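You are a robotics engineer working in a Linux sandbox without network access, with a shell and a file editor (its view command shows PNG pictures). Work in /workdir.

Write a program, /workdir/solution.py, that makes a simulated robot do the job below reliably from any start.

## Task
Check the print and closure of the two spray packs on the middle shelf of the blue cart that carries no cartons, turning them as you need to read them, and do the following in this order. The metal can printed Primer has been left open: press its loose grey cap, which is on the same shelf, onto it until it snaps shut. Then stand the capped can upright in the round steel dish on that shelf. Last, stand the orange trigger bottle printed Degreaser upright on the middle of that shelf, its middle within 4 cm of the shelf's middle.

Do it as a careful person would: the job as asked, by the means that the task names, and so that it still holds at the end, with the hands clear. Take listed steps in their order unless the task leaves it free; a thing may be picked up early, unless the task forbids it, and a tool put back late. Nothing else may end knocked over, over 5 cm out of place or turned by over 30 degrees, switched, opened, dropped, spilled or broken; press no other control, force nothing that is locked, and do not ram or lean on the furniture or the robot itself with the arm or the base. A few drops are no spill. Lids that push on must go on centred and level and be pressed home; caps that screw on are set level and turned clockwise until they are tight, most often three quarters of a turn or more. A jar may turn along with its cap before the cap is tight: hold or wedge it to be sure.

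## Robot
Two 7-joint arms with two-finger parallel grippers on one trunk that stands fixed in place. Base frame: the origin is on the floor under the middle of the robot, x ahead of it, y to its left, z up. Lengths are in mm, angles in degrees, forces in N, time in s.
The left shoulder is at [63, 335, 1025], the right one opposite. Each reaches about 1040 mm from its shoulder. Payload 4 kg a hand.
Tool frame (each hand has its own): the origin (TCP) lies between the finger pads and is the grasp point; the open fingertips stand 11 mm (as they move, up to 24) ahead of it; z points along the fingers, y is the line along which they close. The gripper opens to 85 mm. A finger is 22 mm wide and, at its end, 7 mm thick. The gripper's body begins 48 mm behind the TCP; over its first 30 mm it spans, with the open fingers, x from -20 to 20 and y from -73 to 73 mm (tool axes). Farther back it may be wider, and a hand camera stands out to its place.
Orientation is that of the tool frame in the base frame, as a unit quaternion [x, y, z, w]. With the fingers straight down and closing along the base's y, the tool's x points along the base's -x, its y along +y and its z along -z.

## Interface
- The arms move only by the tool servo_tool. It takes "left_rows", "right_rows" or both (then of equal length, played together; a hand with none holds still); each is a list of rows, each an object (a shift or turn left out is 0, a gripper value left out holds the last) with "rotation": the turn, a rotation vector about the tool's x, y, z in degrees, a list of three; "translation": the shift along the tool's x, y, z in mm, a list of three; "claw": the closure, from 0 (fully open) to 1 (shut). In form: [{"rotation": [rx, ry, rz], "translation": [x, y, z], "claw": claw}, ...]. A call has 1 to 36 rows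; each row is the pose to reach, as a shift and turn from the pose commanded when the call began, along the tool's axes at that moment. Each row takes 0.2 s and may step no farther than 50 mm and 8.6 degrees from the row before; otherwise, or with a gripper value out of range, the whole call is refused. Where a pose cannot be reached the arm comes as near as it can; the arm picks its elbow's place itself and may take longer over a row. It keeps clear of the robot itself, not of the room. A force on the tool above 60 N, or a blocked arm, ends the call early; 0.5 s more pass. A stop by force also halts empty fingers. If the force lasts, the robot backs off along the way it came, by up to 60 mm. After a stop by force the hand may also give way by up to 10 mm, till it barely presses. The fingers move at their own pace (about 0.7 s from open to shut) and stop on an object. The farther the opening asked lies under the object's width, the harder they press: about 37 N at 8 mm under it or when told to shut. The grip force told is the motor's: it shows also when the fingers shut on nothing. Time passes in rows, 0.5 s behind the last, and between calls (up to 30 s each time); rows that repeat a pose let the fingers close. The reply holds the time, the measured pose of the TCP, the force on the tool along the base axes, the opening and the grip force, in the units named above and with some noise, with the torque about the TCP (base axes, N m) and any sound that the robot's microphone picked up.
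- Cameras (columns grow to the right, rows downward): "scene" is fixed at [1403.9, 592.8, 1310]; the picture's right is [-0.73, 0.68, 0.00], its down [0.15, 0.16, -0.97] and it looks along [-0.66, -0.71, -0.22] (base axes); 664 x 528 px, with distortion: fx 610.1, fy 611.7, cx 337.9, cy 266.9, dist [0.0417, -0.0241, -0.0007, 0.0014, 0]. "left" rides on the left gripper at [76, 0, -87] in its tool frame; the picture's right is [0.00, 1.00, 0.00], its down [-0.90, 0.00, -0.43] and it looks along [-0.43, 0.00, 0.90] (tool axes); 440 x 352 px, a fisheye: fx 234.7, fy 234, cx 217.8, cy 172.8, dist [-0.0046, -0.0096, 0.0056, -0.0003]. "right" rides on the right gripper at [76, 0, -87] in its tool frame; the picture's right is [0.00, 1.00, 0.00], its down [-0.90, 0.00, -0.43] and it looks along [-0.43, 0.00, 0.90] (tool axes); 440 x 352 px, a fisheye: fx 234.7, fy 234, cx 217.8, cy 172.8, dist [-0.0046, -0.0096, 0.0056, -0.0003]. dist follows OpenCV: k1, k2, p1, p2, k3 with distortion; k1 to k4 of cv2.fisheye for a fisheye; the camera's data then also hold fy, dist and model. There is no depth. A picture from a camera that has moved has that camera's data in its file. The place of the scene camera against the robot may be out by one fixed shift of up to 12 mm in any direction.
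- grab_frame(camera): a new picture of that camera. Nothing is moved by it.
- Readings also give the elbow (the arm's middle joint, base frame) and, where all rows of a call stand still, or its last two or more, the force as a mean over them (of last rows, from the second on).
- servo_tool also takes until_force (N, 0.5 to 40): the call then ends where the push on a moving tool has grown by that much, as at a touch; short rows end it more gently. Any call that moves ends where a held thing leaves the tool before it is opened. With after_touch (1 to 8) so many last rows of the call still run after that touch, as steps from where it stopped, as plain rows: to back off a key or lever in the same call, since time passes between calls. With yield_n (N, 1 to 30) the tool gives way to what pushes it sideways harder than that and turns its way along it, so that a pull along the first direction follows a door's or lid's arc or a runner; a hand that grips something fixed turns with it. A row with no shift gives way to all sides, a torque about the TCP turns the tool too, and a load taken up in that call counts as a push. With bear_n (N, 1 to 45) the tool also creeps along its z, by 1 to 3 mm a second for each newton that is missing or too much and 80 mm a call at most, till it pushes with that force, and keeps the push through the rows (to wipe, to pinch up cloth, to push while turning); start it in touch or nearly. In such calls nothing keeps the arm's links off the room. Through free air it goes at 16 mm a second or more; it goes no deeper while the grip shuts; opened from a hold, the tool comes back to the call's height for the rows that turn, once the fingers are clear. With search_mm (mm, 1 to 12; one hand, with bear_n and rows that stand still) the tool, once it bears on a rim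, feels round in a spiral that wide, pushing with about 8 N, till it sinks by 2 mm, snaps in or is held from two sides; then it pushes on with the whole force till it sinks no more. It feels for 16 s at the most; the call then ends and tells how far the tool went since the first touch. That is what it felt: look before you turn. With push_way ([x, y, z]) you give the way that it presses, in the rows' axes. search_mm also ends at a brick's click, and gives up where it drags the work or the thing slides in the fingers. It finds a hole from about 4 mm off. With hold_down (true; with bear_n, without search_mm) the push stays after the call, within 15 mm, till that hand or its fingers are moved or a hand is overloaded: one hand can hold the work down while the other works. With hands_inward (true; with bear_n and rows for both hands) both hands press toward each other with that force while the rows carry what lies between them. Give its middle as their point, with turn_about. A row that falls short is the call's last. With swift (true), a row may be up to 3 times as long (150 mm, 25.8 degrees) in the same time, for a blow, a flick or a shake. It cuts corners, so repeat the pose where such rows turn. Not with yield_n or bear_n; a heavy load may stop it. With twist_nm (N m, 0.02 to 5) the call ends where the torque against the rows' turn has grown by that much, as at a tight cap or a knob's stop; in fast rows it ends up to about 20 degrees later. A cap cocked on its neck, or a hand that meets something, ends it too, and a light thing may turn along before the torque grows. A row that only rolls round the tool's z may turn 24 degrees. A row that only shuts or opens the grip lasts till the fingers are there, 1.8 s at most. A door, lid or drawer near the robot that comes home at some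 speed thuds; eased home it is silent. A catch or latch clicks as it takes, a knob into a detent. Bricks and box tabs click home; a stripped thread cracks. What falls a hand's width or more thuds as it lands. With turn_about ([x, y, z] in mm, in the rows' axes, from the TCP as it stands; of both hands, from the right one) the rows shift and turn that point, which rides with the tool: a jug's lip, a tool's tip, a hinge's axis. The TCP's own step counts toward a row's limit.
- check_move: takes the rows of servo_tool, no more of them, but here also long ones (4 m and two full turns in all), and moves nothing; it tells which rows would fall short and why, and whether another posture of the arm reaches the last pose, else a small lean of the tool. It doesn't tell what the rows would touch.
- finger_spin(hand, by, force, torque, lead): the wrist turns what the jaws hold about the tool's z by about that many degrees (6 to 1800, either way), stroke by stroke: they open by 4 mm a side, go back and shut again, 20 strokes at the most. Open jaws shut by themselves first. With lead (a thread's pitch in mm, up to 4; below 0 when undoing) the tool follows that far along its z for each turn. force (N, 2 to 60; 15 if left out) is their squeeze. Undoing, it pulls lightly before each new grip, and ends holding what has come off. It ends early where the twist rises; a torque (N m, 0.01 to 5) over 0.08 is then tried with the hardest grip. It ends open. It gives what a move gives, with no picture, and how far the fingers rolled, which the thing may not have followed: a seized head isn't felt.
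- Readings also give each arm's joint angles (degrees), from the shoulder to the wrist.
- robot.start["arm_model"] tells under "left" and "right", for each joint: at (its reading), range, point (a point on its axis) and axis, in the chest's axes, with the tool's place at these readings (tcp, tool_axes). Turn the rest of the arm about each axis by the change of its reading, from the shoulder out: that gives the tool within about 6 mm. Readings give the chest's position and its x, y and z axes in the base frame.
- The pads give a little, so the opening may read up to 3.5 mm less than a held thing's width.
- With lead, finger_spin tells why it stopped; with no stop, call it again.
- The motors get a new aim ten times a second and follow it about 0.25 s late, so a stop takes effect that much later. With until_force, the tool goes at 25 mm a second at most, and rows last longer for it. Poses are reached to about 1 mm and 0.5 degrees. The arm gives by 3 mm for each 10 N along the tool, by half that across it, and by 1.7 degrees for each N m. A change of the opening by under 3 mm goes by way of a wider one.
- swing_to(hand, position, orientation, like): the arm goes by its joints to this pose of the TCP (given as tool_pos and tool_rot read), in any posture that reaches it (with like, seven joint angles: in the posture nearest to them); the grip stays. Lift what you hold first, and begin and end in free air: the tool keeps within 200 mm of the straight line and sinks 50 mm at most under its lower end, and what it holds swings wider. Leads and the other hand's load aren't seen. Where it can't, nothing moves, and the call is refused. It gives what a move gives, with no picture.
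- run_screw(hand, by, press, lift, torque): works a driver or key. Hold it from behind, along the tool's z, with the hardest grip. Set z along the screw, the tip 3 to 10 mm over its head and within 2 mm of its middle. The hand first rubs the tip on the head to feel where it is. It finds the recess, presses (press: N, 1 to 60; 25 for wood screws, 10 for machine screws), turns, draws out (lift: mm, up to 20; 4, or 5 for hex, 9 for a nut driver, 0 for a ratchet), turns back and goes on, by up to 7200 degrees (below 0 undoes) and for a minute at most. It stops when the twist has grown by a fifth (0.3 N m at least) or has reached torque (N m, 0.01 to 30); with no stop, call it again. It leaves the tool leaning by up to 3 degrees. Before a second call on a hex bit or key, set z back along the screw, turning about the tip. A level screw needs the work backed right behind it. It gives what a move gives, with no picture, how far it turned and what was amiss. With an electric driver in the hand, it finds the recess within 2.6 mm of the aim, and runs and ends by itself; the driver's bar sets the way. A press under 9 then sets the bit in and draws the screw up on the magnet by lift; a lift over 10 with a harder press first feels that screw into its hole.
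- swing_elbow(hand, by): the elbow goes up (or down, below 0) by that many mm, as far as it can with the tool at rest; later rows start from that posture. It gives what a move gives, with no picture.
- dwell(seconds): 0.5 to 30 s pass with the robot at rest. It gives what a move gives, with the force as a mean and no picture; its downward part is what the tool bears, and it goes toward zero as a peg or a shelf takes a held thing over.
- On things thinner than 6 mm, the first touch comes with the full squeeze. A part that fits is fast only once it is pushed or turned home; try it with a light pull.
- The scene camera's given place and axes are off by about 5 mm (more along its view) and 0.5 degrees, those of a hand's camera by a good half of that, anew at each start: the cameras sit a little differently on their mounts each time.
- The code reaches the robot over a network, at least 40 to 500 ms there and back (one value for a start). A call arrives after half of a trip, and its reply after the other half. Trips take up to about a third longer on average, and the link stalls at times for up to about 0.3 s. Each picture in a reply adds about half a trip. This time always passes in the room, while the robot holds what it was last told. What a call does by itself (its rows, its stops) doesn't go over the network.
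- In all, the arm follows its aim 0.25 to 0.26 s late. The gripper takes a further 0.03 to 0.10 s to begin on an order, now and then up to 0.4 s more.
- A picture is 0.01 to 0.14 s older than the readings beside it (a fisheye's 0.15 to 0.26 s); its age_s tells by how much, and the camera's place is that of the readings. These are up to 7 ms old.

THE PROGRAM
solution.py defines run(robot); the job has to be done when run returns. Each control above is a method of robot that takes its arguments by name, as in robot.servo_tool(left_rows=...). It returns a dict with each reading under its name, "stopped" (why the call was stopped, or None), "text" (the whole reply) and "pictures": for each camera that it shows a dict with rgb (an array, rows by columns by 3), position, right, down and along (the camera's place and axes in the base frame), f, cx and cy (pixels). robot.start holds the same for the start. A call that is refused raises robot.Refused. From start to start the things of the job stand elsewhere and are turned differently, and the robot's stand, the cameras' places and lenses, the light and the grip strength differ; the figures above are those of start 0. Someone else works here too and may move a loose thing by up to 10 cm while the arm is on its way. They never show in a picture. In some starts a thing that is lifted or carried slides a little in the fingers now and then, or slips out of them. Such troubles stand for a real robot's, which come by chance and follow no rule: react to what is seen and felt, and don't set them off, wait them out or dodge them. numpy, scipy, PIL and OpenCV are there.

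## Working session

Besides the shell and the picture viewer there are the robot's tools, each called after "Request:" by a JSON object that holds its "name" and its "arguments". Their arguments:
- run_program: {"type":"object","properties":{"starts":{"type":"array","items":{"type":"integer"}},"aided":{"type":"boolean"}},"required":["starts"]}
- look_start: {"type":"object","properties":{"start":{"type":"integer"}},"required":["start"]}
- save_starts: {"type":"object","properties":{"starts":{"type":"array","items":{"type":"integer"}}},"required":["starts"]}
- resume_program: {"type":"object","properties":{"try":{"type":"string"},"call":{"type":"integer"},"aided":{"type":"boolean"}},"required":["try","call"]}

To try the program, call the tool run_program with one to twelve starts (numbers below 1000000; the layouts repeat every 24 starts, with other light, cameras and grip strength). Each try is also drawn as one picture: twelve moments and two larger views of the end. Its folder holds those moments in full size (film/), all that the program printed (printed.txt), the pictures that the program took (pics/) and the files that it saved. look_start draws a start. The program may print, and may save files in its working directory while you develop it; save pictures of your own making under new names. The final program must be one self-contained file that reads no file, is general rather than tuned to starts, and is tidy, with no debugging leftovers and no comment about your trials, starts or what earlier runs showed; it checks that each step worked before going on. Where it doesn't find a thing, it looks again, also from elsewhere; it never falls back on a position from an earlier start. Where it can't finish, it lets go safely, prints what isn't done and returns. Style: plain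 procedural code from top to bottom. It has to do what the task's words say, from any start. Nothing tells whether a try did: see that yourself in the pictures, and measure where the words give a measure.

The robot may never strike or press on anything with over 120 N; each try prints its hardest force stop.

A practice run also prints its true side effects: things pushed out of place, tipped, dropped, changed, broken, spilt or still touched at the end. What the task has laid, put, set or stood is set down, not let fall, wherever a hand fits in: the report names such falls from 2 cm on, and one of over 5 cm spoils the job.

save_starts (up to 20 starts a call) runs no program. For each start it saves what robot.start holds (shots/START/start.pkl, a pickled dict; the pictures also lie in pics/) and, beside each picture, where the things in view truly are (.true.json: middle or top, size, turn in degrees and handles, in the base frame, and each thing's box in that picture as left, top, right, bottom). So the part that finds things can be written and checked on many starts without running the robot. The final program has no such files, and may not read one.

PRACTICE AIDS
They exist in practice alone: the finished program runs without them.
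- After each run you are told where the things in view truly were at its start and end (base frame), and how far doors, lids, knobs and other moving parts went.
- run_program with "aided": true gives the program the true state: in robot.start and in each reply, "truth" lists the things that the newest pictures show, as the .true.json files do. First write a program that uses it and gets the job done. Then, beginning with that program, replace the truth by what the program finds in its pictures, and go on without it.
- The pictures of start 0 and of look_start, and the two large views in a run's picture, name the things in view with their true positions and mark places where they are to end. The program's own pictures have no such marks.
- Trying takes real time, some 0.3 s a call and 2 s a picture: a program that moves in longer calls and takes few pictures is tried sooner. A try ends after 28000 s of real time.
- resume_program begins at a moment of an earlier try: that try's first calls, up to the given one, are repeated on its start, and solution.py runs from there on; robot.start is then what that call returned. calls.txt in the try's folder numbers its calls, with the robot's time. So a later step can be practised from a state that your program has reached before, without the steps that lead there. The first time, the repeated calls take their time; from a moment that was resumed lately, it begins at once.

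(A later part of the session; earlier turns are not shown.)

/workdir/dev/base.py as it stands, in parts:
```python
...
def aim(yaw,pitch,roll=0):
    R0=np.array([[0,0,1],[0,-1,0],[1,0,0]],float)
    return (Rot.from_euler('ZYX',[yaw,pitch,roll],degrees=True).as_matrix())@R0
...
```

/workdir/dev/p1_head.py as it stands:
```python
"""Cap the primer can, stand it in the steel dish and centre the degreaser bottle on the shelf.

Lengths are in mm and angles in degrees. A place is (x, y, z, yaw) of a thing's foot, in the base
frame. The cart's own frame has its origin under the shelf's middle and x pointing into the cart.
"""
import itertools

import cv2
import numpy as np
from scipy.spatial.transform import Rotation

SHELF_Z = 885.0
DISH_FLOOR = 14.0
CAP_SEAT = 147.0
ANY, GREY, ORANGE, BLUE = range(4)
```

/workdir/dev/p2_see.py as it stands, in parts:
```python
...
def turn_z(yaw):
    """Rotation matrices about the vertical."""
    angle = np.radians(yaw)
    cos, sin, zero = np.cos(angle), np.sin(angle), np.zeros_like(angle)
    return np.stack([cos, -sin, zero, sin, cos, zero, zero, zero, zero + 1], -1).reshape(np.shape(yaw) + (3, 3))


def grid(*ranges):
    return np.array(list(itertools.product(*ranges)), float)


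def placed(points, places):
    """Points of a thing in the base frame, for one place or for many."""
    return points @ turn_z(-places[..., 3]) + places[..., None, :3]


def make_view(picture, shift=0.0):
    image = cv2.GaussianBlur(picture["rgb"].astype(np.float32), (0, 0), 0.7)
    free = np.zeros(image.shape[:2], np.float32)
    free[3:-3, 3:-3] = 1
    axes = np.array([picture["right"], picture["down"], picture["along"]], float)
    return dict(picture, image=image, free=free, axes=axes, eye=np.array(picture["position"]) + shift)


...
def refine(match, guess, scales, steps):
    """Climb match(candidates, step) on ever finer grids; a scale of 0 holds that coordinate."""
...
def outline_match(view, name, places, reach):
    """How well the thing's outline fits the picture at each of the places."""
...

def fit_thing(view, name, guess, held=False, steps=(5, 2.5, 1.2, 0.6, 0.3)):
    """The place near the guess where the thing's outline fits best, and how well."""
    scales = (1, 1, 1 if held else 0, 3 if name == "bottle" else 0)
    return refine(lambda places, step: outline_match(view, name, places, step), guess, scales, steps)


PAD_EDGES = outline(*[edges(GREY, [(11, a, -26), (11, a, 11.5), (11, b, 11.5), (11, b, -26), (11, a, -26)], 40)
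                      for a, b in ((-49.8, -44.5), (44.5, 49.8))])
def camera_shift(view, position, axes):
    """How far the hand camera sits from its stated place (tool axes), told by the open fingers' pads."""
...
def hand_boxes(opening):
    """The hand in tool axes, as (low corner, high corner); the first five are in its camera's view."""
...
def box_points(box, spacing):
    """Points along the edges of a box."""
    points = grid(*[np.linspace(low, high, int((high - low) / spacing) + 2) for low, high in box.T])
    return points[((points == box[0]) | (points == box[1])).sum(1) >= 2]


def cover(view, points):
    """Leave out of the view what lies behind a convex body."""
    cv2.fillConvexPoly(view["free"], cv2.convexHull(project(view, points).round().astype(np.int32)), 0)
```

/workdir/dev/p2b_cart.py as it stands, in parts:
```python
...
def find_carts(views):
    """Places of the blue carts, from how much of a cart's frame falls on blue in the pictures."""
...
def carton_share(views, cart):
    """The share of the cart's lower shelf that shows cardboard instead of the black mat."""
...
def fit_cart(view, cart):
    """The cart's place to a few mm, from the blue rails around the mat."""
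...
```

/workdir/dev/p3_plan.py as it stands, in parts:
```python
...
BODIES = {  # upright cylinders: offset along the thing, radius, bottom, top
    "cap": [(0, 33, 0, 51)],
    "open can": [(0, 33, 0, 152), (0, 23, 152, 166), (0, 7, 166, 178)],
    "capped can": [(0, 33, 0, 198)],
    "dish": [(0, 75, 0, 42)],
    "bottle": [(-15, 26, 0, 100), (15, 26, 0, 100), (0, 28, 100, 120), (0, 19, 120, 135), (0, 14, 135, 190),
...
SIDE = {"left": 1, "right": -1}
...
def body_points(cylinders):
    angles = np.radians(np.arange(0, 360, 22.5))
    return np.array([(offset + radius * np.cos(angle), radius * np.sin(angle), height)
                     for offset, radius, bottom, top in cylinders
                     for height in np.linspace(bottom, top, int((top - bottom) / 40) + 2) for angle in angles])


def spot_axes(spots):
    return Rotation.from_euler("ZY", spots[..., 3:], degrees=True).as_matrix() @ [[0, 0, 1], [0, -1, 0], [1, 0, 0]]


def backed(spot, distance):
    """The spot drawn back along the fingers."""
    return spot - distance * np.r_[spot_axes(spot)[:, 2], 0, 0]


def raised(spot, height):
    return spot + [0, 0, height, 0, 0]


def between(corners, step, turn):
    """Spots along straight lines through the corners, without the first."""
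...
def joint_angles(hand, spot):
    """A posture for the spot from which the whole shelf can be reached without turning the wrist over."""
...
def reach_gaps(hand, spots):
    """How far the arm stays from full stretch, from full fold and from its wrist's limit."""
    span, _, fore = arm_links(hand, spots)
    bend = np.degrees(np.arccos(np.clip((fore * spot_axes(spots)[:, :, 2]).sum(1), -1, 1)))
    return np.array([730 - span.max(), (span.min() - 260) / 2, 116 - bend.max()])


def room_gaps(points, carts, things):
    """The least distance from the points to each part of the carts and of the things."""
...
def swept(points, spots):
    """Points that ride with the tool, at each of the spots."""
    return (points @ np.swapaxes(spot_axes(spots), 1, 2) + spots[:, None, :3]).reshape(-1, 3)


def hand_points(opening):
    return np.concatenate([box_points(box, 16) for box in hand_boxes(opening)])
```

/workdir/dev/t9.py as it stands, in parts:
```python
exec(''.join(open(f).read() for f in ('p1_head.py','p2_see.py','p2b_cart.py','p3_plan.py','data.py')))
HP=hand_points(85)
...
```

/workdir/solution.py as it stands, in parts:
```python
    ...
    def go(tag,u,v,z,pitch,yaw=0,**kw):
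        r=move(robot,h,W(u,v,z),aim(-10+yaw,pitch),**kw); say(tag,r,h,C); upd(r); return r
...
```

```bash
cd /workdir/dev; python3 - <<'E'
s=open('p1_head.py').read()
s=s.replace("import itertools\n","import itertools\nfrom collections import namedtuple\nfrom types import SimpleNamespace\n")
s+='''Grip = namedtuple("Grip", "height pitch opening width lift")
CAP_FROM_ABOVE = Grip(height=40, pitch=24, opening=85, width=65, lift=18)
CAP_LEVEL = Grip(height=36, pitch=3, opening=85, width=65, lift=20)
CAN_GRIP = Grip(height=95, pitch=5, opening=85, width=64, lift=68)
NECK_GRIP = Grip(height=150, pitch=4, opening=42, width=29, lift=22)
STAND_OFF = 85


class Trouble(Exception):
    """A step did not go as planned."""

'''
open('p1_head.py','w').write(s)
E
cat > p4_move.py <<'E'

# ---------------------------------------------------------------- moving

def note(job, reply):
    job.readings.update(reply)
    return reply


def reading(job, name):
    return job.readings[job.hand + "_" + name]


def tool_pose(job):
    return np.array(reading(job, "tool_pos"), float), Rotation.from_quat(reading(job, "tool_rot")).as_matrix()


def as_spot(pose):
    position, axes = pose
    return np.r_[position, np.degrees(np.arctan2(axes[1, 2], axes[0, 2])), -np.degrees(np.arcsin(axes[2, 2]))]


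def servo(job, rows, **options):
    return note(job, job.robot.servo_tool(**{job.hand + "_rows": rows}, **options))


def glide(job, corners, step=20, **options):
    """Move in straight lines through the corners; tells why the move ended early, if it did."""
    spots = between([as_spot(job.aim), *corners, corners[-1]], step, 5)
    for part in np.array_split(spots, len(spots) // 36 + 1):
        position, axes = job.aim
        turns = Rotation.from_matrix(axes.T @ spot_axes(part)).as_rotvec(degrees=True)
        rows = [{"translation": shift.tolist(), "rotation": turn.tolist()}
                for shift, turn in zip((part[:, :3] - position) @ axes, turns)]
        stopped = servo(job, rows, **options)["stopped"]
        job.aim = part[-1, :3], spot_axes(part[-1])
        if stopped or np.linalg.norm(tool_pose(job)[0] - job.aim[0]) > 16:
            job.aim = tool_pose(job)
            return stopped or "out of reach"
    return None


def move(job, corners, step=20, **options):
    stopped = glide(job, corners, step, **options)
    if stopped:
        raise Trouble("a move ended early: " + stopped)


def settle(job, spot, slack=1.2):
    """Take out what the arm's give has left between the TCP and the spot."""
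    for _ in range(3):
        if np.linalg.norm((as_spot(tool_pose(job)) - spot) * [1, 1, 1, 1, 1]) < slack:
            return
        job.aim = tool_pose(job)
        move(job, [spot])


def set_opening(job, opening):
    if abs(reading(job, "opening") - opening) > 3:
        servo(job, [{"claw": 1 - opening / 85}] * 2)


def swing(job, spot):
    orientation = Rotation.from_matrix(spot_axes(spot)).as_quat()
    reply = note(job, job.robot.swing_to(hand=job.hand, position=spot[:3].tolist(), orientation=orientation.tolist(),
                                         like=joint_angles(job.hand, spot).tolist()))
    job.aim = tool_pose(job)
    if reply["stopped"]:
        raise Trouble("a swing ended early: " + reply["stopped"])


def rest_spot(hand, bearing):
    """The arm folded up above the carts' height, pointing that way."""
    return np.r_[turn_z(bearing) @ [410, 0, 1340] + [60, 335 * SIDE[hand], 0], bearing, -5]


def cart_spot(job, x, y, z, yaw, pitch):
    return np.r_[placed(np.array([[x, y, z]], float), job.carts[0])[0], job.carts[0][3] + yaw, pitch]


def look_spots(job):
    return [cart_spot(job, -330, y, 1045, yaw, 25) for y, yaw in ((0, 0), (120, -15), (-120, 15))]


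def facing_cart(job):
    x, y = look_spots(job)[0][:2] - [60, 335 * SIDE[job.hand]]
    return rest_spot(job.hand, np.degrees(np.arctan2(y, x)))


def use_hand(job, hand):
    """Put the working arm aside and bring this one in front of the shelf."""
    if hand == job.hand:
        return
    if job.at_cart:
        travel(job, look_spots(job)[0])
    job.at_cart = False
    swing(job, facing_cart(job))
    swing(job, rest_spot(job.hand, 60 * SIDE[job.hand]))
    job.hand = hand
    swing(job, facing_cart(job))
    swing(job, look_spots(job)[0])
    job.at_cart = True


# ---------------------------------------------------------------- planning

def crowding(job, hand, spots, points, skip=()):
    """The cost of tool points passing through the spots: 0 with ample room, infinite with none."""
    things = [(BODIES[name], place) for name, place in job.things.items() if name not in skip]
    gaps = np.r_[reach_gaps(hand, spots), room_gaps(swept(points, spots), job.carts, things)]
    return np.inf if gaps.min() < 0 else (np.maximum(24 - gaps, 0) ** 3).sum() / 24


def grip_spot(place, yaw, grip, hold=None):
    """Where the TCP is when it holds a thing that stands at the place."""
    hold = [3, 0, -grip.height] if hold is None else hold[:3]
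    return np.r_[place[:3] - turn_z(yaw) @ hold, yaw, grip.pitch]


def stance(job, hand, places, grip, skip=()):
    """The roomiest way (cost, place, yaw) for a hand to get at one of the places; earlier places come first."""
    points = hand_points(grip.opening)
    ways = []
    for rank, place in enumerate(places):
        for turn in range(-48, 49, 6):
            spot = grip_spot(place, job.carts[0][3] + turn, grip)
            spots = np.linspace(backed(spot, STAND_OFF), spot, 4)
            if reach_gaps(hand, spots).min() > 0:
                ways.append((crowding(job, hand, spots, points, skip) + 25 * rank + turn ** 2 / 30, place, spot[3]))
    return min(ways, key=lambda way: way[0], default=(np.inf, None, None))


def travel(job, goal, step=22):
    """Go to the goal around everything known, drawing the hand back first where that gives more room."""
    points = hand_points(reading(job, "opening"))
    if job.held:
        position, axes = tool_pose(job)
        points = np.r_[points, (placed(body_points(BODIES[job.held]), held_place(job)) - position) @ axes]
    start = as_spot(job.aim)
    routes = []
    for out, back in itertools.product((0, 50, 110, 190), repeat=2):
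        corners = [start, start - np.r_[turn_z(start[3])[:, 0] * out, 0, 0],
                   goal - np.r_[turn_z(goal[3])[:, 0] * back, 0, 0], goal]
        spots = np.unique(between(corners, 18, 5)[1:], axis=0)
        routes.append((crowding(job, job.hand, spots, points, [job.held]) + out + back, corners))
    cost, corners = min(routes, key=lambda route: route[0])
    if cost == np.inf:
        raise Trouble("there is no free way")
    move(job, [corner for before, corner in zip(corners, corners[1:]) if (corner != before).any()] or [goal], step)

E
cat > p5_job.py <<'E'

# ---------------------------------------------------------------- looking

def hand_view(job, picture):
    """A hand camera's picture, with the camera's place corrected and the gripper left out."""
    position, axes = tool_pose(job)
    if job.hand not in job.shifts:
        job.shifts[job.hand] = camera_shift(make_view(picture), position, axes)[0]
    view = make_view(picture, axes @ job.shifts[job.hand])
    for box in hand_boxes(reading(job, "opening"))[:5]:
        cover(view, np.minimum(box_points(box, 20), [12, np.inf, np.inf]) @ axes.T + position)
    return view


def take_view(job):
    if job.held:
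        job.things[job.held] = held_place(job)
    return hand_view(job, job.robot.grab_frame(camera=job.hand)["pictures"][job.hand])


def without(view, things):
    """The view with these things (name and place) left out."""
    view = dict(view, free=view["free"].copy())
    for name, place in things:
        for cylinder in BODIES[name]:
            cover(view, placed(body_points([cylinder]), place))
    return view


def apart(a, b):
    return np.linalg.norm((a - b)[..., :2], axis=-1)


def others(job, name):
    return [(other, place) for other, place in job.things.items() if other.split()[-1] != name.split()[-1]]


def fit_near(job, view, name, place):
    """Fit a standing thing near the place, leaving out what stands in front of it."""
    depth = apart(place, np.r_[view["eye"], 0]) + 20
    nearer = [(other, at) for other, at in others(job, name) if other != "dish" and apart(at, np.r_[view["eye"], 0]) < depth]
    return fit_thing(without(view, nearer), name, place)


def search(job, view, name):
    """The best fit of a standing thing anywhere on the shelf that the other things leave free."""
    feet = placed(grid(np.arange(-190, 195, 10), np.arange(-205, 210, 10), [SHELF_Z]), job.carts[0])
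    for other, place in others(job, name):
        distance = apart(feet, place[:3])
        inside = (distance < 20) & ("dish" in (name, other))
        feet[inside & (other == "dish"), 2] += DISH_FLOOR
        feet = feet[inside | (distance > BODIES[name][0][1] + BODIES[other][0][1] - 10)]
    yaws = np.arange(0, 360, 60) if name == "bottle" else [0]
    places = np.array([[*foot, yaw] for yaw in yaws for foot in feet])
    rest = without(view, others(job, name))
    scores = np.concatenate([outline_match(rest, name, part, 5) for part in np.array_split(places, len(yaws))])
    fits = []
    for _ in range(4):
        guess = places[scores.argmax()]
        fits.append(fit_thing(rest, name, guess, steps=(5, 2.5, 1.2)))
        scores[np.linalg.norm((places - guess) * [1, 1, 0, 0.2], axis=1) < 25] = 0
    return fit_near(job, view, name, max(fits, key=lambda fit: fit[1])[0])


def locate(job, view, name):
    """Where the thing stands and how sure that is: where it was, or else anywhere on the shelf."""
    if name in job.things:
        place, score = fit_near(job, view, name, job.things[name])
        if score > SEEN and apart(place, job.things[name]) < 12:
            return place, score
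    return search(job, view, name)


def survey(job):
    """Find the cart and everything on its shelf afresh, from more than one side if need be."""
    job.things, old = {}, job.things
    for index, spot in enumerate(look_spots(job)):
        job.things, found = dict(old, **job.things), job.things
        try:
            travel(job, spot)
        except Trouble:
            if index == 0:
                raise
            continue
        finally:
            job.things = found
        view = take_view(job)
        cart, score = fit_cart(view, job.carts[0])
        if index == 0 and score > SEEN:
            job.carts[0] = cart
        ...

E
echo
```

```text
(no output)
```

```bash
cd /workdir/dev; python3 - <<'E'
s=open('p2_see.py').read()
a=s.index('def fit_thing'); b=s.index('PAD_EDGES')
s=s[:a]+'''def thing_match(view, name, places, reach):
    shapes = ("open can", "capped can") if name == "can" else (name,)
    return np.max([outline_match(view, shape, places, reach) for shape in shapes], axis=0)


def fit_thing(view, name, guess, scales=(1, 1, 0), steps=(5, 2.5, 1.2, 0.6, 0.3)):
    """The place near the guess where the thing's outline fits best, and how well."""
    return refine(lambda places, step: thing_match(view, name, places, step),
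                  guess, (*scales, 3 if name == "bottle" else 0), steps)


'''+s[b:]
open('p2_see.py','w').write(s)
s=open('p3_plan.py').read()
s=s.replace('''    "open can": [(0, 33, 0, 152), (0, 23, 152, 166), (0, 7, 166, 178)],
    "capped can": [(0, 33, 0, 198)],
''','''    "can": [(0, 33, 0, 198)],
''')
open('p3_plan.py','w').write(s)
s=open('p1_head.py').read()
s=s.replace("STAND_OFF = 85\n","STAND_OFF = 85\nSEEN = 0.44\nSEEN_CLOSE = 0.27\n")
open('p1_head.py','w').write(s)
s=open('p4_move.py').read()
a=s.index('# ---------------------------------------------------------------- planning')
s=s[:a]+'''# ---------------------------------------------------------------- planning

def gap_cost(gaps):
    """0 with ample room everywhere, infinite with none somewhere."""
    return np.inf if gaps.min() < 0 else (np.maximum(24 - gaps, 0) ** 3).sum() / 24


def obstacles(job, skip):
    return [(BODIES[name], place) for name, place in job.things.items() if name not in skip]


def crowding(job, hand, spots, points, skip=()):
    """The cost of taking points that ride with the tool through the spots."""
    return gap_cost(np.r_[reach_gaps(hand, spots), room_gaps(swept(points, spots), job.carts, obstacles(job, skip))])


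def grip_spot(place, yaw, grip, hold=None):
    """Where the TCP is when it holds a thing that stands at the place."""
    hold = [3, 0, -grip.height] if hold is None else hold[:3]
    return np.r_[place[:3] - turn_z(yaw) @ hold, yaw, grip.pitch]


def held_place(job):
    spot = as_spot(tool_pose(job))
    return np.r_[spot[:3] + turn_z(spot[3]) @ job.hold[:3], spot[3] + job.hold[3]]


def approach_cost(job, hand, spot, grip, skip=()):
    return crowding(job, hand, np.linspace(backed(spot, STAND_OFF), spot, 5), hand_points(grip.opening), skip)


def stance(job, hand, name, places, grips, skip=()):
    """The roomiest way (cost, place, yaw) for a hand to hold the thing at one of the places, the first preferred."""
    ways = []
    for place in places:
        lifted = placed(body_points(BODIES[name]), place + [0, 0, grips[0].lift, 0])
        own = gap_cost(room_gaps(lifted, job.carts, obstacles(job, (name, *skip)))) + 3 * apart(place, places[0])
        for turn in range(-48, 49, 6):
            yaw = job.carts[0][3] + turn
            cost = own + turn ** 2 / 30
            for grip in grips:
                if cost < min([way[0] for way in ways], default=np.inf):
                    cost += approach_cost(job, hand, grip_spot(place, yaw, grip), grip, skip)
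            ways.append((cost, place, yaw))
    return min(ways, key=lambda way: way[0])


def travel(job, goal, step=22):
    """Go to the goal around everything known, drawing the hand back first where that gives more room."""
    points = hand_points(reading(job, "opening"))
    if job.held:
        position, axes = tool_pose(job)
        points = np.r_[points, (placed(body_points(BODIES[job.held]), held_place(job)) - position) @ axes]
    start = as_spot(job.aim)
    best, route = np.inf, None
    for out, back in itertools.product((0, 50, 110, 190), repeat=2):
        if out + back < best:
            corners = [spot - np.r_[turn_z(spot[3])[:, 0] * distance, 0, 0]
                       for spot, distance in ((start, out), (goal, back)) if distance] + [goal]
            cost = crowding(job, job.hand, between([start, *corners], 18, 5), points, [job.held]) + out + back
            if cost < best:
                best, route = cost, corners
    if route is None:
        raise Trouble("there is no free way")
    move(job, route, step)

'''
open('p4_move.py','w').write(s)
E
cat > p5_job.py <<'E'

# ---------------------------------------------------------------- looking

def hand_view(job, picture):
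    """A hand camera's picture, with the camera's place corrected and the gripper left out."""
    position, axes = tool_pose(job)
    if job.hand not in job.shifts:
        job.shifts[job.hand] = camera_shift(make_view(picture), position, axes)[0]
    view = make_view(picture, axes @ job.shifts[job.hand])
    for box in hand_boxes(reading(job, "opening"))[:5]:
        cover(view, np.minimum(box_points(box, 20), [12, np.inf, np.inf]) @ axes.T + position)
    return view


def take_view(job):
    if job.held:
        job.things[job.held] = held_place(job)
    return hand_view(job, job.robot.grab_frame(camera=job.hand)["pictures"][job.hand])


def without(job, view, names):
    """The view with these things left out."""
    view = dict(view, free=view["free"].copy())
    for name in names:
        for cylinder in BODIES[name]:
            cover(view, placed(body_points([cylinder]), job.things[name]))
    return view


def apart(a, b):
    return np.linalg.norm(a[..., :2] - b[:2], axis=-1)


def fit_near(job, view, name, place):
    """Fit a standing thing near the place, leaving out what stands in front of it."""
    nearer = [other for other, at in job.things.items()
              if other not in (name, "dish") and apart(at, view["eye"]) < apart(place, view["eye"]) + 20]
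    return fit_thing(without(job, view, nearer), name, place)


def search(job, view, name):
    """The best fit of a standing thing anywhere on the shelf where the other things leave room for it."""
    others = [other for other in job.things if other != name]
    feet = placed(grid(np.arange(-190, 195, 10), np.arange(-205, 210, 10), [SHELF_Z]), job.carts[0])
    for other in others:
        distance = apart(feet, job.things[other])
        in_dish = (distance < 20) & ("dish" in (name, other))
        feet[in_dish & (other == "dish"), 2] += DISH_FLOOR
        feet = feet[in_dish | (distance > BODIES[name][0][1] + BODIES[other][0][1] - 10)]
    rest = without(job, view, others)
    places = [np.c_[feet, np.full(len(feet), yaw)] for yaw in (range(0, 360, 60) if name == "bottle" else [0])]
    scores = np.concatenate([thing_match(rest, name, part, 5) for part in places])
    places = np.concatenate(places)
    fits = []
    for _ in range(4):
        guess = places[scores.argmax()]
        fits.append(fit_thing(rest, name, guess, steps=(5, 2.5, 1.2)))
        scores[np.linalg.norm((places - guess) * [1, 1, 0, 0.2], axis=1) < 25] = 0
    return fit_near(job, view, name, max(fits, key=lambda fit: fit[1])[0])


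def find(job, view, name):
    """Note where the thing stands, where it was or else anywhere on the shelf; tells whether it was seen."""
    place, score = fit_near(job, view, name, job.things[name]) if name in job.things else (None, 0)
    if score < SEEN or apart(place, job.things[name]) > 12:
        place, score = search(job, view, name)
    if score >= SEEN:
        job.things[name] = place
    return score >= SEEN


def look(job, wanted=None):
    """Bring the places of the standing things up to date."""
    view = take_view(job)
    seen = [name for name in list(job.things) if name != job.held and find(job, view, name)]
    if wanted and wanted not in seen:
        raise Trouble(f"the {wanted} is not where it was")


def survey(job):
    """Find the cart and everything on its shelf, from more than one side if need be."""
    missing = ["can", "bottle", "dish", "cap"]
    for index, spot in enumerate(look_spots(job)):
        if index and crowding(job, job.hand, spot[None], hand_points(85)) == np.inf:
            continue
        travel(job, spot)
        set_opening(job, 85)
        view = take_view(job)
        cart, score = fit_cart(view, job.carts[0])
        if index == 0 and score >= SEEN:
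            job.carts[0] = cart
        for name in list(missing):
            if name in missing and find(job, view, name):
                missing.remove(name)
                if name == "can":
                    opened, capped = (outline_match(view, shape, job.things["can"][None], 0.5)[0]
                                      for shape in ("open can", "capped can"))
                    job.capped = capped > opened
                    if job.capped and "cap" in missing:
                        missing.remove("cap")
                        job.things.pop("cap", None)
        if not missing:
            return
    raise Trouble("not found standing on the shelf: " + ", ".join(missing))


# ---------------------------------------------------------------- picking up and putting down

def is_holding(job):
    return abs(reading(job, "opening") - job.grip.width) < 8


def check_hold(job):
    """Measure how the thing sits in the fingers, since it may have slid."""
    if not is_holding(job):
        raise Trouble(f"the {job.held} has slipped out")
    view = take_view(job)
    places = held_place(job) + np.outer(np.arange(-46, 8, 2), [0, 0, 1, 0])
    guess = places[thing_match(view, job.held, places, 1.5).argmax()]
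    place, score = fit_thing(view, job.held, guess, (0, 0, 1) if job.held == "cap" else (1, 1, 1), (1.2, 0.6, 0.3))
    if score < SEEN_CLOSE:
        raise Trouble(f"the {job.held} does not sit right in the fingers")
    take_hold(job, place)


def take_hold(job, place):
    spot = as_spot(tool_pose(job))
    job.hold = np.r_[(place[:3] - spot[:3]) @ turn_z(spot[3]) * [1, 0, 1], place[3] - spot[3]]


def close_in(job, name, grip, place_of, onward=None):
    """Bring the fingers around the thing and shut them, with the hand that also suits what comes after."""
    for _ in range(4):
        ways = {hand: stance(job, hand, name, [place_of(job)], [grip]) for hand in SIDE}
        costs = {hand: ways[hand][0] + (stance(job, hand, name, *onward)[0] if onward else 0) + 300 * (hand != job.hand)
                 for hand in SIDE}
        hand = min(costs, key=costs.get)
        if costs[hand] == np.inf:
            raise Trouble(f"there is no room to handle the {name}")
        _, place, yaw = ways[hand]
        use_hand(job, hand)
        travel(job, backed(grip_spot(place, yaw, grip), STAND_OFF))
        look(job, name)
        spot = grip_spot(place_of(job), yaw, grip)
        if apart(place_of(job), place) < 12 and approach_cost(job, hand, spot, grip) < np.inf:
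            break
    else:
        raise Trouble(f"the {name} does not stay in place")
    job.grip = grip
    set_opening(job, grip.opening)
    for distance in (42, 0):
        move(job, [backed(spot, distance)], 5, until_force=4)
        settle(job, backed(spot, distance), 1.5)
        place, score = fit_near(job, take_view(job), name, job.things[name])
        if score < SEEN_CLOSE or apart(place, job.things[name]) > 7:
            raise Trouble(f"the {name} is not where it was")
        job.things[name] = place
        spot = grip_spot(place_of(job), yaw, grip)
    servo(job, [{"claw": 1.0}] * 2)
    if not is_holding(job):
        raise Trouble(f"the fingers missed the {name}")


def lift(job):
    """Raise the held thing to its carrying height, making up for any slide."""
    for _ in range(4):
        short = SHELF_Z + job.grip.lift - held_place(job)[2]
        if short < 4:
            return
        spot = raised(as_spot(job.aim), short)
        if crowding(job, job.hand, spot[None], hand_points(job.grip.width), [job.held]) == np.inf:
            break
        move(job, [spot], 9)
        check_hold(job)
    raise Trouble(f"the {job.held} does not come up")


def pick_up(job, name, grip, *onward):
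    close_in(job, name, grip, lambda job: job.things[name], onward)
    job.held, job.origin = name, job.things[name]
    take_hold(job, job.origin)
    lift(job)


def let_go(job):
    """Open the fingers and draw them straight back."""
    set_opening(job, job.grip.opening)
    job.aim = tool_pose(job)
    spot = as_spot(job.aim)
    if job.held == "bottle":
        spot[2] = SHELF_Z + job.grip.height
        glide(job, [spot], 5, until_force=4)
        settle(job, spot, 2)
    job.held = job.grip = None
    move(job, [backed(spot, STAND_OFF)], 10)


def put_down(job, places, grips):
    """Carry the held thing to one of the places, lower it until it stands and let go."""
    cost, place, yaw = stance(job, job.hand, job.held, places, grips, [job.held])
    if cost == np.inf:
        raise Trouble(f"there is no room to put the {job.held} down")
    over = grip_spot(place, yaw, job.grip, job.hold)
    over[2] = job.aim[0][2]
    travel(job, over, 14)
    check_hold(job)
    spot = grip_spot(place, yaw, job.grip, job.hold)
    settle(job, np.r_[spot[:2], tool_pose(job)[0][2], spot[3:]], 2.5)
    touched = glide(job, [raised(spot, -10)], 2.5, until_force=2.5)
    check_hold(job)
    if not touched or abs(held_place(job)[2] - place[2]) > 5:
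        raise Trouble(f"the {job.held} did not come to stand where it should")
    job.things[job.held] = np.r_[held_place(job)[:2], place[2], held_place(job)[3]]
    let_go(job)


def recover(job):
    """After trouble: put back what is held, or at least lower it until it rests, and free the hand."""
    if job.held and is_holding(job):
        try:
            lift(job)
            put_down(job, [job.origin], [job.grip])
        except Trouble:
            if job.held and is_holding(job):
                glide(job, [raised(as_spot(job.aim), SHELF_Z - 10 - held_place(job)[2])], 3, until_force=2.5)
    if job.grip:
        let_go(job)


# ---------------------------------------------------------------- the job

def front_places(job):
    """Places along the shelf's front rail, where a level hand can get down to the cap; the nearest first."""
    feet = placed(grid([-184], np.arange(-160, 161, 20), [SHELF_Z]), job.carts[0])
    return [np.r_[foot, 0] for foot in feet[np.argsort(apart(feet, job.things["cap"]))]]


def cap_seat(job):
    return job.things["can"] + [0, 0, CAP_SEAT, 0]


def dish_floor(job):
    return job.things["dish"] + [0, 0, DISH_FLOOR, 0]


def shelf_middle(job):
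    """The shelf's middle, and places close around it in case something stands in the way."""
    feet = [(0, 0, SHELF_Z)] + [turn_z(angle) @ [18, 0, SHELF_Z] for angle in range(0, 360, 45)]
    return [np.r_[foot, job.things["bottle"][3]] for foot in placed(np.array(feet), job.carts[0])]


def press_home(job):
    """Press the gripped cap down until it snaps, ease off and let go."""
    down = (tool_pose(job)[1].T @ [0, 0, -1]).tolist()
    for force in (20, 28):
        job.snapped = "snap" in str(servo(job, [{}] * 10, bear_n=force, push_way=down).get("heard"))
        if job.snapped:
            break
    servo(job, [{}] * 10, bear_n=1, push_way=down)
    job.things.pop("cap", None)
    let_go(job)
    if not job.snapped:
        raise Trouble("the cap did not snap")


def cap_the_can(job):
    """There is no headroom to press the cap on with a tilted hand, so it is first brought to the front."""
    if min(stance(job, hand, "cap", [job.things["cap"]], [CAP_LEVEL])[0] for hand in SIDE) > 2500:
        pick_up(job, "cap", CAP_FROM_ABOVE, front_places(job), [CAP_LEVEL, CAP_FROM_ABOVE], ["cap"])
        put_down(job, front_places(job), [CAP_LEVEL, CAP_FROM_ABOVE])
    pick_up(job, "cap", CAP_LEVEL, [cap_seat(job)], [CAP_LEVEL], ["cap", "can"])
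    for _ in range(4):
        cost, seat, yaw = stance(job, job.hand, "cap", [cap_seat(job)], [CAP_LEVEL], ["cap", "can"])
        if cost == np.inf:
            raise Trouble("there is no room to bring the cap over the can")
        before = raised(backed(grip_spot(seat, yaw, CAP_LEVEL, job.hold), STAND_OFF), -88)
        travel(job, before, 14)
        check_hold(job)
        look(job, "can")
        if apart(cap_seat(job), seat) < 12:
            break
    else:
        raise Trouble("the can does not stay in place")
    if job.hold[2] < -CAP_LEVEL.height - 7:
        raise Trouble("the cap has slid down in the fingers")
    seated = grip_spot(cap_seat(job), yaw, CAP_LEVEL, job.hold)
    above = np.r_[raised(seated, 34)[:4], -8]
    way = [before, np.r_[before[:2], above[2:]], above]
    if crowding(job, job.hand, between(way, 18, 5), hand_points(CAP_LEVEL.width), ["cap", "can"]) == np.inf:
        raise Trouble("there is no headroom over the can")
    move(job, way[1:2], 16)
    settle(job, way[1], 2)
    move(job, [above, raised(seated, 12)], 5, until_force=3)
    settle(job, raised(seated, 12))
    touched = glide(job, [raised(seated, -8)], 2, until_force=3)
    check_hold(job)
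    if not touched or abs(held_place(job)[2] - cap_seat(job)[2]) > 5:
        move(job, way[::-1], 10)
        raise Trouble("the cap did not come to lie on the can's rim")
    press_home(job)


def press_loose_cap(job):
    close_in(job, "can", CAP_LEVEL, cap_seat)
    press_home(job)


def stand_can_in_dish(job):
    pick_up(job, "can", CAN_GRIP, [dish_floor(job)], [CAN_GRIP], ["can"])
    look(job)
    put_down(job, [dish_floor(job)], [CAN_GRIP])


def centre_bottle(job):
    pick_up(job, "bottle", NECK_GRIP, shelf_middle(job), [NECK_GRIP], ["bottle"])
    look(job)
    put_down(job, shelf_middle(job), [NECK_GRIP])


def steps_left(job):
    """What the last survey shows is still to be done, in order."""
    things = job.things
    steps = []
    if not (job.capped and job.snapped):
        steps.append(("press the cap onto the can", press_loose_cap if job.capped else cap_the_can))
    if "can" not in things or "dish" not in things or apart(things["can"], things["dish"]) > 20:
        steps.append(("stand the can in the dish", stand_can_in_dish))
    if "bottle" not in things or apart(things["bottle"], job.carts[0]) > 28:
        steps.append(("stand the bottle on the middle of the shelf", centre_bottle))
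    return steps


def face_the_cart(job):
    """Find the cart that carries no cartons and bring the better placed hand in front of it."""
    pictures = job.robot.start["pictures"]
    views = [make_view(pictures["scene"])]
    for job.hand in SIDE:
        views.append(hand_view(job, pictures[job.hand]))
    job.carts = sorted(find_carts(views), key=lambda cart: carton_share(views, cart))
    if not job.carts or carton_share(views, job.carts[0]) > 0.2:
        raise Trouble("there is no blue cart without cartons in view")
    middle = cart_spot(job, 0, 50, 1036, 0, 4)[None]
    job.hand, worker = sorted(SIDE, key=lambda hand: reach_gaps(hand, middle)[0])
    use_hand(job, worker)


def run(robot):
    job = SimpleNamespace(robot=robot, readings=dict(robot.start), shifts={}, carts=[], things={}, hand=None, aim=None,
                          at_cart=False, grip=None, held=None, hold=None, origin=None, capped=False, snapped=False)
    face_the_cart(job)
    for _ in range(12):
        try:
            survey(job)
            steps = steps_left(job)
            if not steps:
                print("Done: the can is capped and stands in the dish, the bottle stands on the middle of the shelf.")
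                return
            print("Next:", steps[0][0])
            steps[0][1](job)
        except (Trouble, robot.Refused) as trouble:
            print("Trouble:", trouble)
            recover(job)
    print("Not done:", "; ".join(words for words, _ in steps_left(job)))
E
cat > p9_dev.py <<'E'


# ================= DEV HARNESS
import pickle, time, traceback, sys
np.set_printoptions(suppress=True, linewidth=250, precision=1)
_LOG = open('log.txt', 'w'); _SHOTS = []; _J = []; _T = {}
def _log(*a): print(*a, file=_LOG, flush=True)
def _cf(p):
    j = _J[0]
    if not j.carts: return np.array(p)
    c = _T.get('cart', j.carts[0]); q = np.array(p, float); q[:3] = (q[:3] - c[:3]) @ turn_z(c[3])
    if len(q) == 5: q[3] -= c[3]
    return q
def _truth(r):
    T = {t['name']: t for t in r.get('truth', [])}; out = {}
    f = lambda t: np.array([*t['centre'][:2], t['foot_top_z'][0], 0., t.get('tilt', 0)])
    if 'left blue cart middle shelf' in T: _T['cart'] = np.array([*T['left blue cart middle shelf']['top'][:2], 0, -10.])
    for n, k in (('cap', 'lid'), ('can', 'spray can'), ('dish', 'steel parts dish'), ('bottle', 'degreaser bottle')):
        if k in T: out[n] = f(T[k])
    if 'bottle' in out:
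        b = out['bottle']; b[3] = T['degreaser bottle']['yaw'] + 180; b[:2] -= 8.3 * turn_z(b[3])[:2, 0]
    for n, p in out.items():
        if n not in _T or np.abs(p - _T[n])[[0, 1, 2, 4]].max() > 2.5 and n != (_J and _J[0].held):
            _log('      TRUE', n, _cf(p[:3]) if _J else p[:3], 'yaw', p[3], 'tilt', p[4])
        _T[n] = p
    _T['now'] = out
class _Robot:
    def __init__(s, r): s.r = r; s.start = r.start; s.Refused = r.Refused; _truth(r.start); s.n = 0
    def __getattr__(s, name):
        def call(**kw):
            r = getattr(s.r, name)(**kw); s.n += 1; j = _J[0]
            if name == 'grab_frame':
                _truth(r); _SHOTS.append(dict(pictures=r['pictures'], truth=r.get('truth'), pose=tool_pose(j), opening=reading(j, 'opening'), shift=j.shifts.get(j.hand), held=j.held, things=dict(j.things), carts=list(j.carts), by=sys._getframe(2).f_code.co_name, call=s.n))
                _log('   pic', len(_SHOTS) - 1, 'call', s.n)
            else:
                h = j.hand; pose = np.array(r[h + '_tool_pos']), Rotation.from_quat(r[h + '_tool_rot']).as_matrix()
                who = [f.name for f in traceback.extract_stack()[:-1] if f.name not in ('servo', 'glide', 'move', 'run', 'call', 'wrapped', '_run')][-2:]
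                _log(s.n, 't%.0f' % r['clock'], h[0], '/'.join(who), _cf(as_spot(pose)), 'F', np.array(r[h + '_force']), 'o', r[h + '_opening'], r[h + '_grip_force'], 'q', np.round(r[h + '_joint angles']).astype(int), (r['stopped'] or '')[:150],
                     {k: v for k, v in r.items() if not k.startswith(('left_', 'right_', 'chest', 'clock', 'text', 'stopped', 'truth', 'pictures')) and 'joints allow' not in k} or '')
                _truth(r)
            return r
        return call
def _wrap(name, after):
    fn = globals()[name]
    def wrapped(*a, **k):
        t = time.process_time(); out = fn(*a, **k); after(out, time.process_time() - t, *a, **k); return out
    globals()[name] = wrapped
def _err(name, place):
    t = _T.get('now', {}).get(name)
    return '' if t is None else 'err %s' % np.r_[(place[:3] - t[:3]) @ turn_z(-10.), (place[3] - t[3] + 180) % 360 - 180 if name == 'bottle' else 0]
_wrap('fit_near', lambda o, t, job, view, name, place: _log('      fit', name, _cf(o[0]), '%.2f' % o[1], _err(name, o[0])))
_wrap('search', lambda o, t, job, view, name: _log('      ^search %.1fs' % t))
_wrap('stance', lambda o, t, job, hand, name, *a: _log('      stance', hand, name, '%.0f' % o[0], _cf(o[1]), 'yaw %.0f' % (o[2] - job.carts[0][3]), '%.1fs' % t))
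_wrap('fit_cart', lambda o, t, *a: _log('      cart', o[0], '%.2f' % o[1]))
_wrap('take_hold', lambda o, t, job, place: _log('      hold', job.hold, _err(job.held, held_place(job))))
_wrap('fit_thing', lambda o, t, view, name, guess, scales=(1, 1, 0), steps=(): _log('      inhand %.2f' % o[1]) if scales[2] else None)
_wrap('face_the_cart', lambda *a: None)
_ftc = face_the_cart
def face_the_cart(job): _J.append(job); _ftc(job)
_print = print
def print(*a, **k):
    if 'file' not in k: _print('>>>', *a, file=_LOG)
    _print(*a, **k)
_run = run
def run(robot):
    try: _run(_Robot(robot))
    except Exception: _log(traceback.format_exc()); _print(traceback.format_exc()[-600:])
    finally: pickle.dump(_SHOTS, open('shots.pkl', 'wb'))
E
cat > make.sh <<'E'
cd /workdir/dev; cat p1_head.py p2_see.py p2b_cart.py p3_plan.py p4_move.py p5_job.py > final.py
if [ "$1" = dev ]; then cat final.py p9_dev.py > ../solution.py; else cp final.py ../solution.py; fi
python3 -m py_compile ../solution.py; wc -l final.py
E
sh make.sh dev
```

```text
932 final.py
```

```bash
cd /workdir; ls dev; wc -l dev/p*.py; cat dev/make.sh
```

```text
base.py
data.py
e1.py
e2.py
e3.py
e4.py
e5.py
e6.py
e7.py
final.py
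g1.py
g2.py
k1.py
lib.py
make.sh
mont.py
p1_head.py
p2_see.py
p2b_cart.py
p3_plan.py
p4_move.py
p5_job.py
p9_dev.py
rect.py
show.sh
t1.py
t2.py
t3.py
t4.py
t5.py
t6.py
t7.py
t8.py
t9.py
v1.py
v2.py
v3.py
v4.py
   31 dev/p1_head.py
  201 dev/p2_see.py
   63 dev/p2b_cart.py
  105 dev/p3_plan.py
  169 dev/p4_move.py
  363 dev/p5_job.py
   68 dev/p9_dev.py
 1000 total
cd /workdir/dev; cat p1_head.py p2_see.py p2b_cart.py p3_plan.py p4_move.py p5_job.py > final.py
if [ "$1" = dev ]; then cat final.py p9_dev.py > ../solution.py; else cp final.py ../solution.py; fi
python3 -m py_compile ../solution.py; wc -l final.py
```

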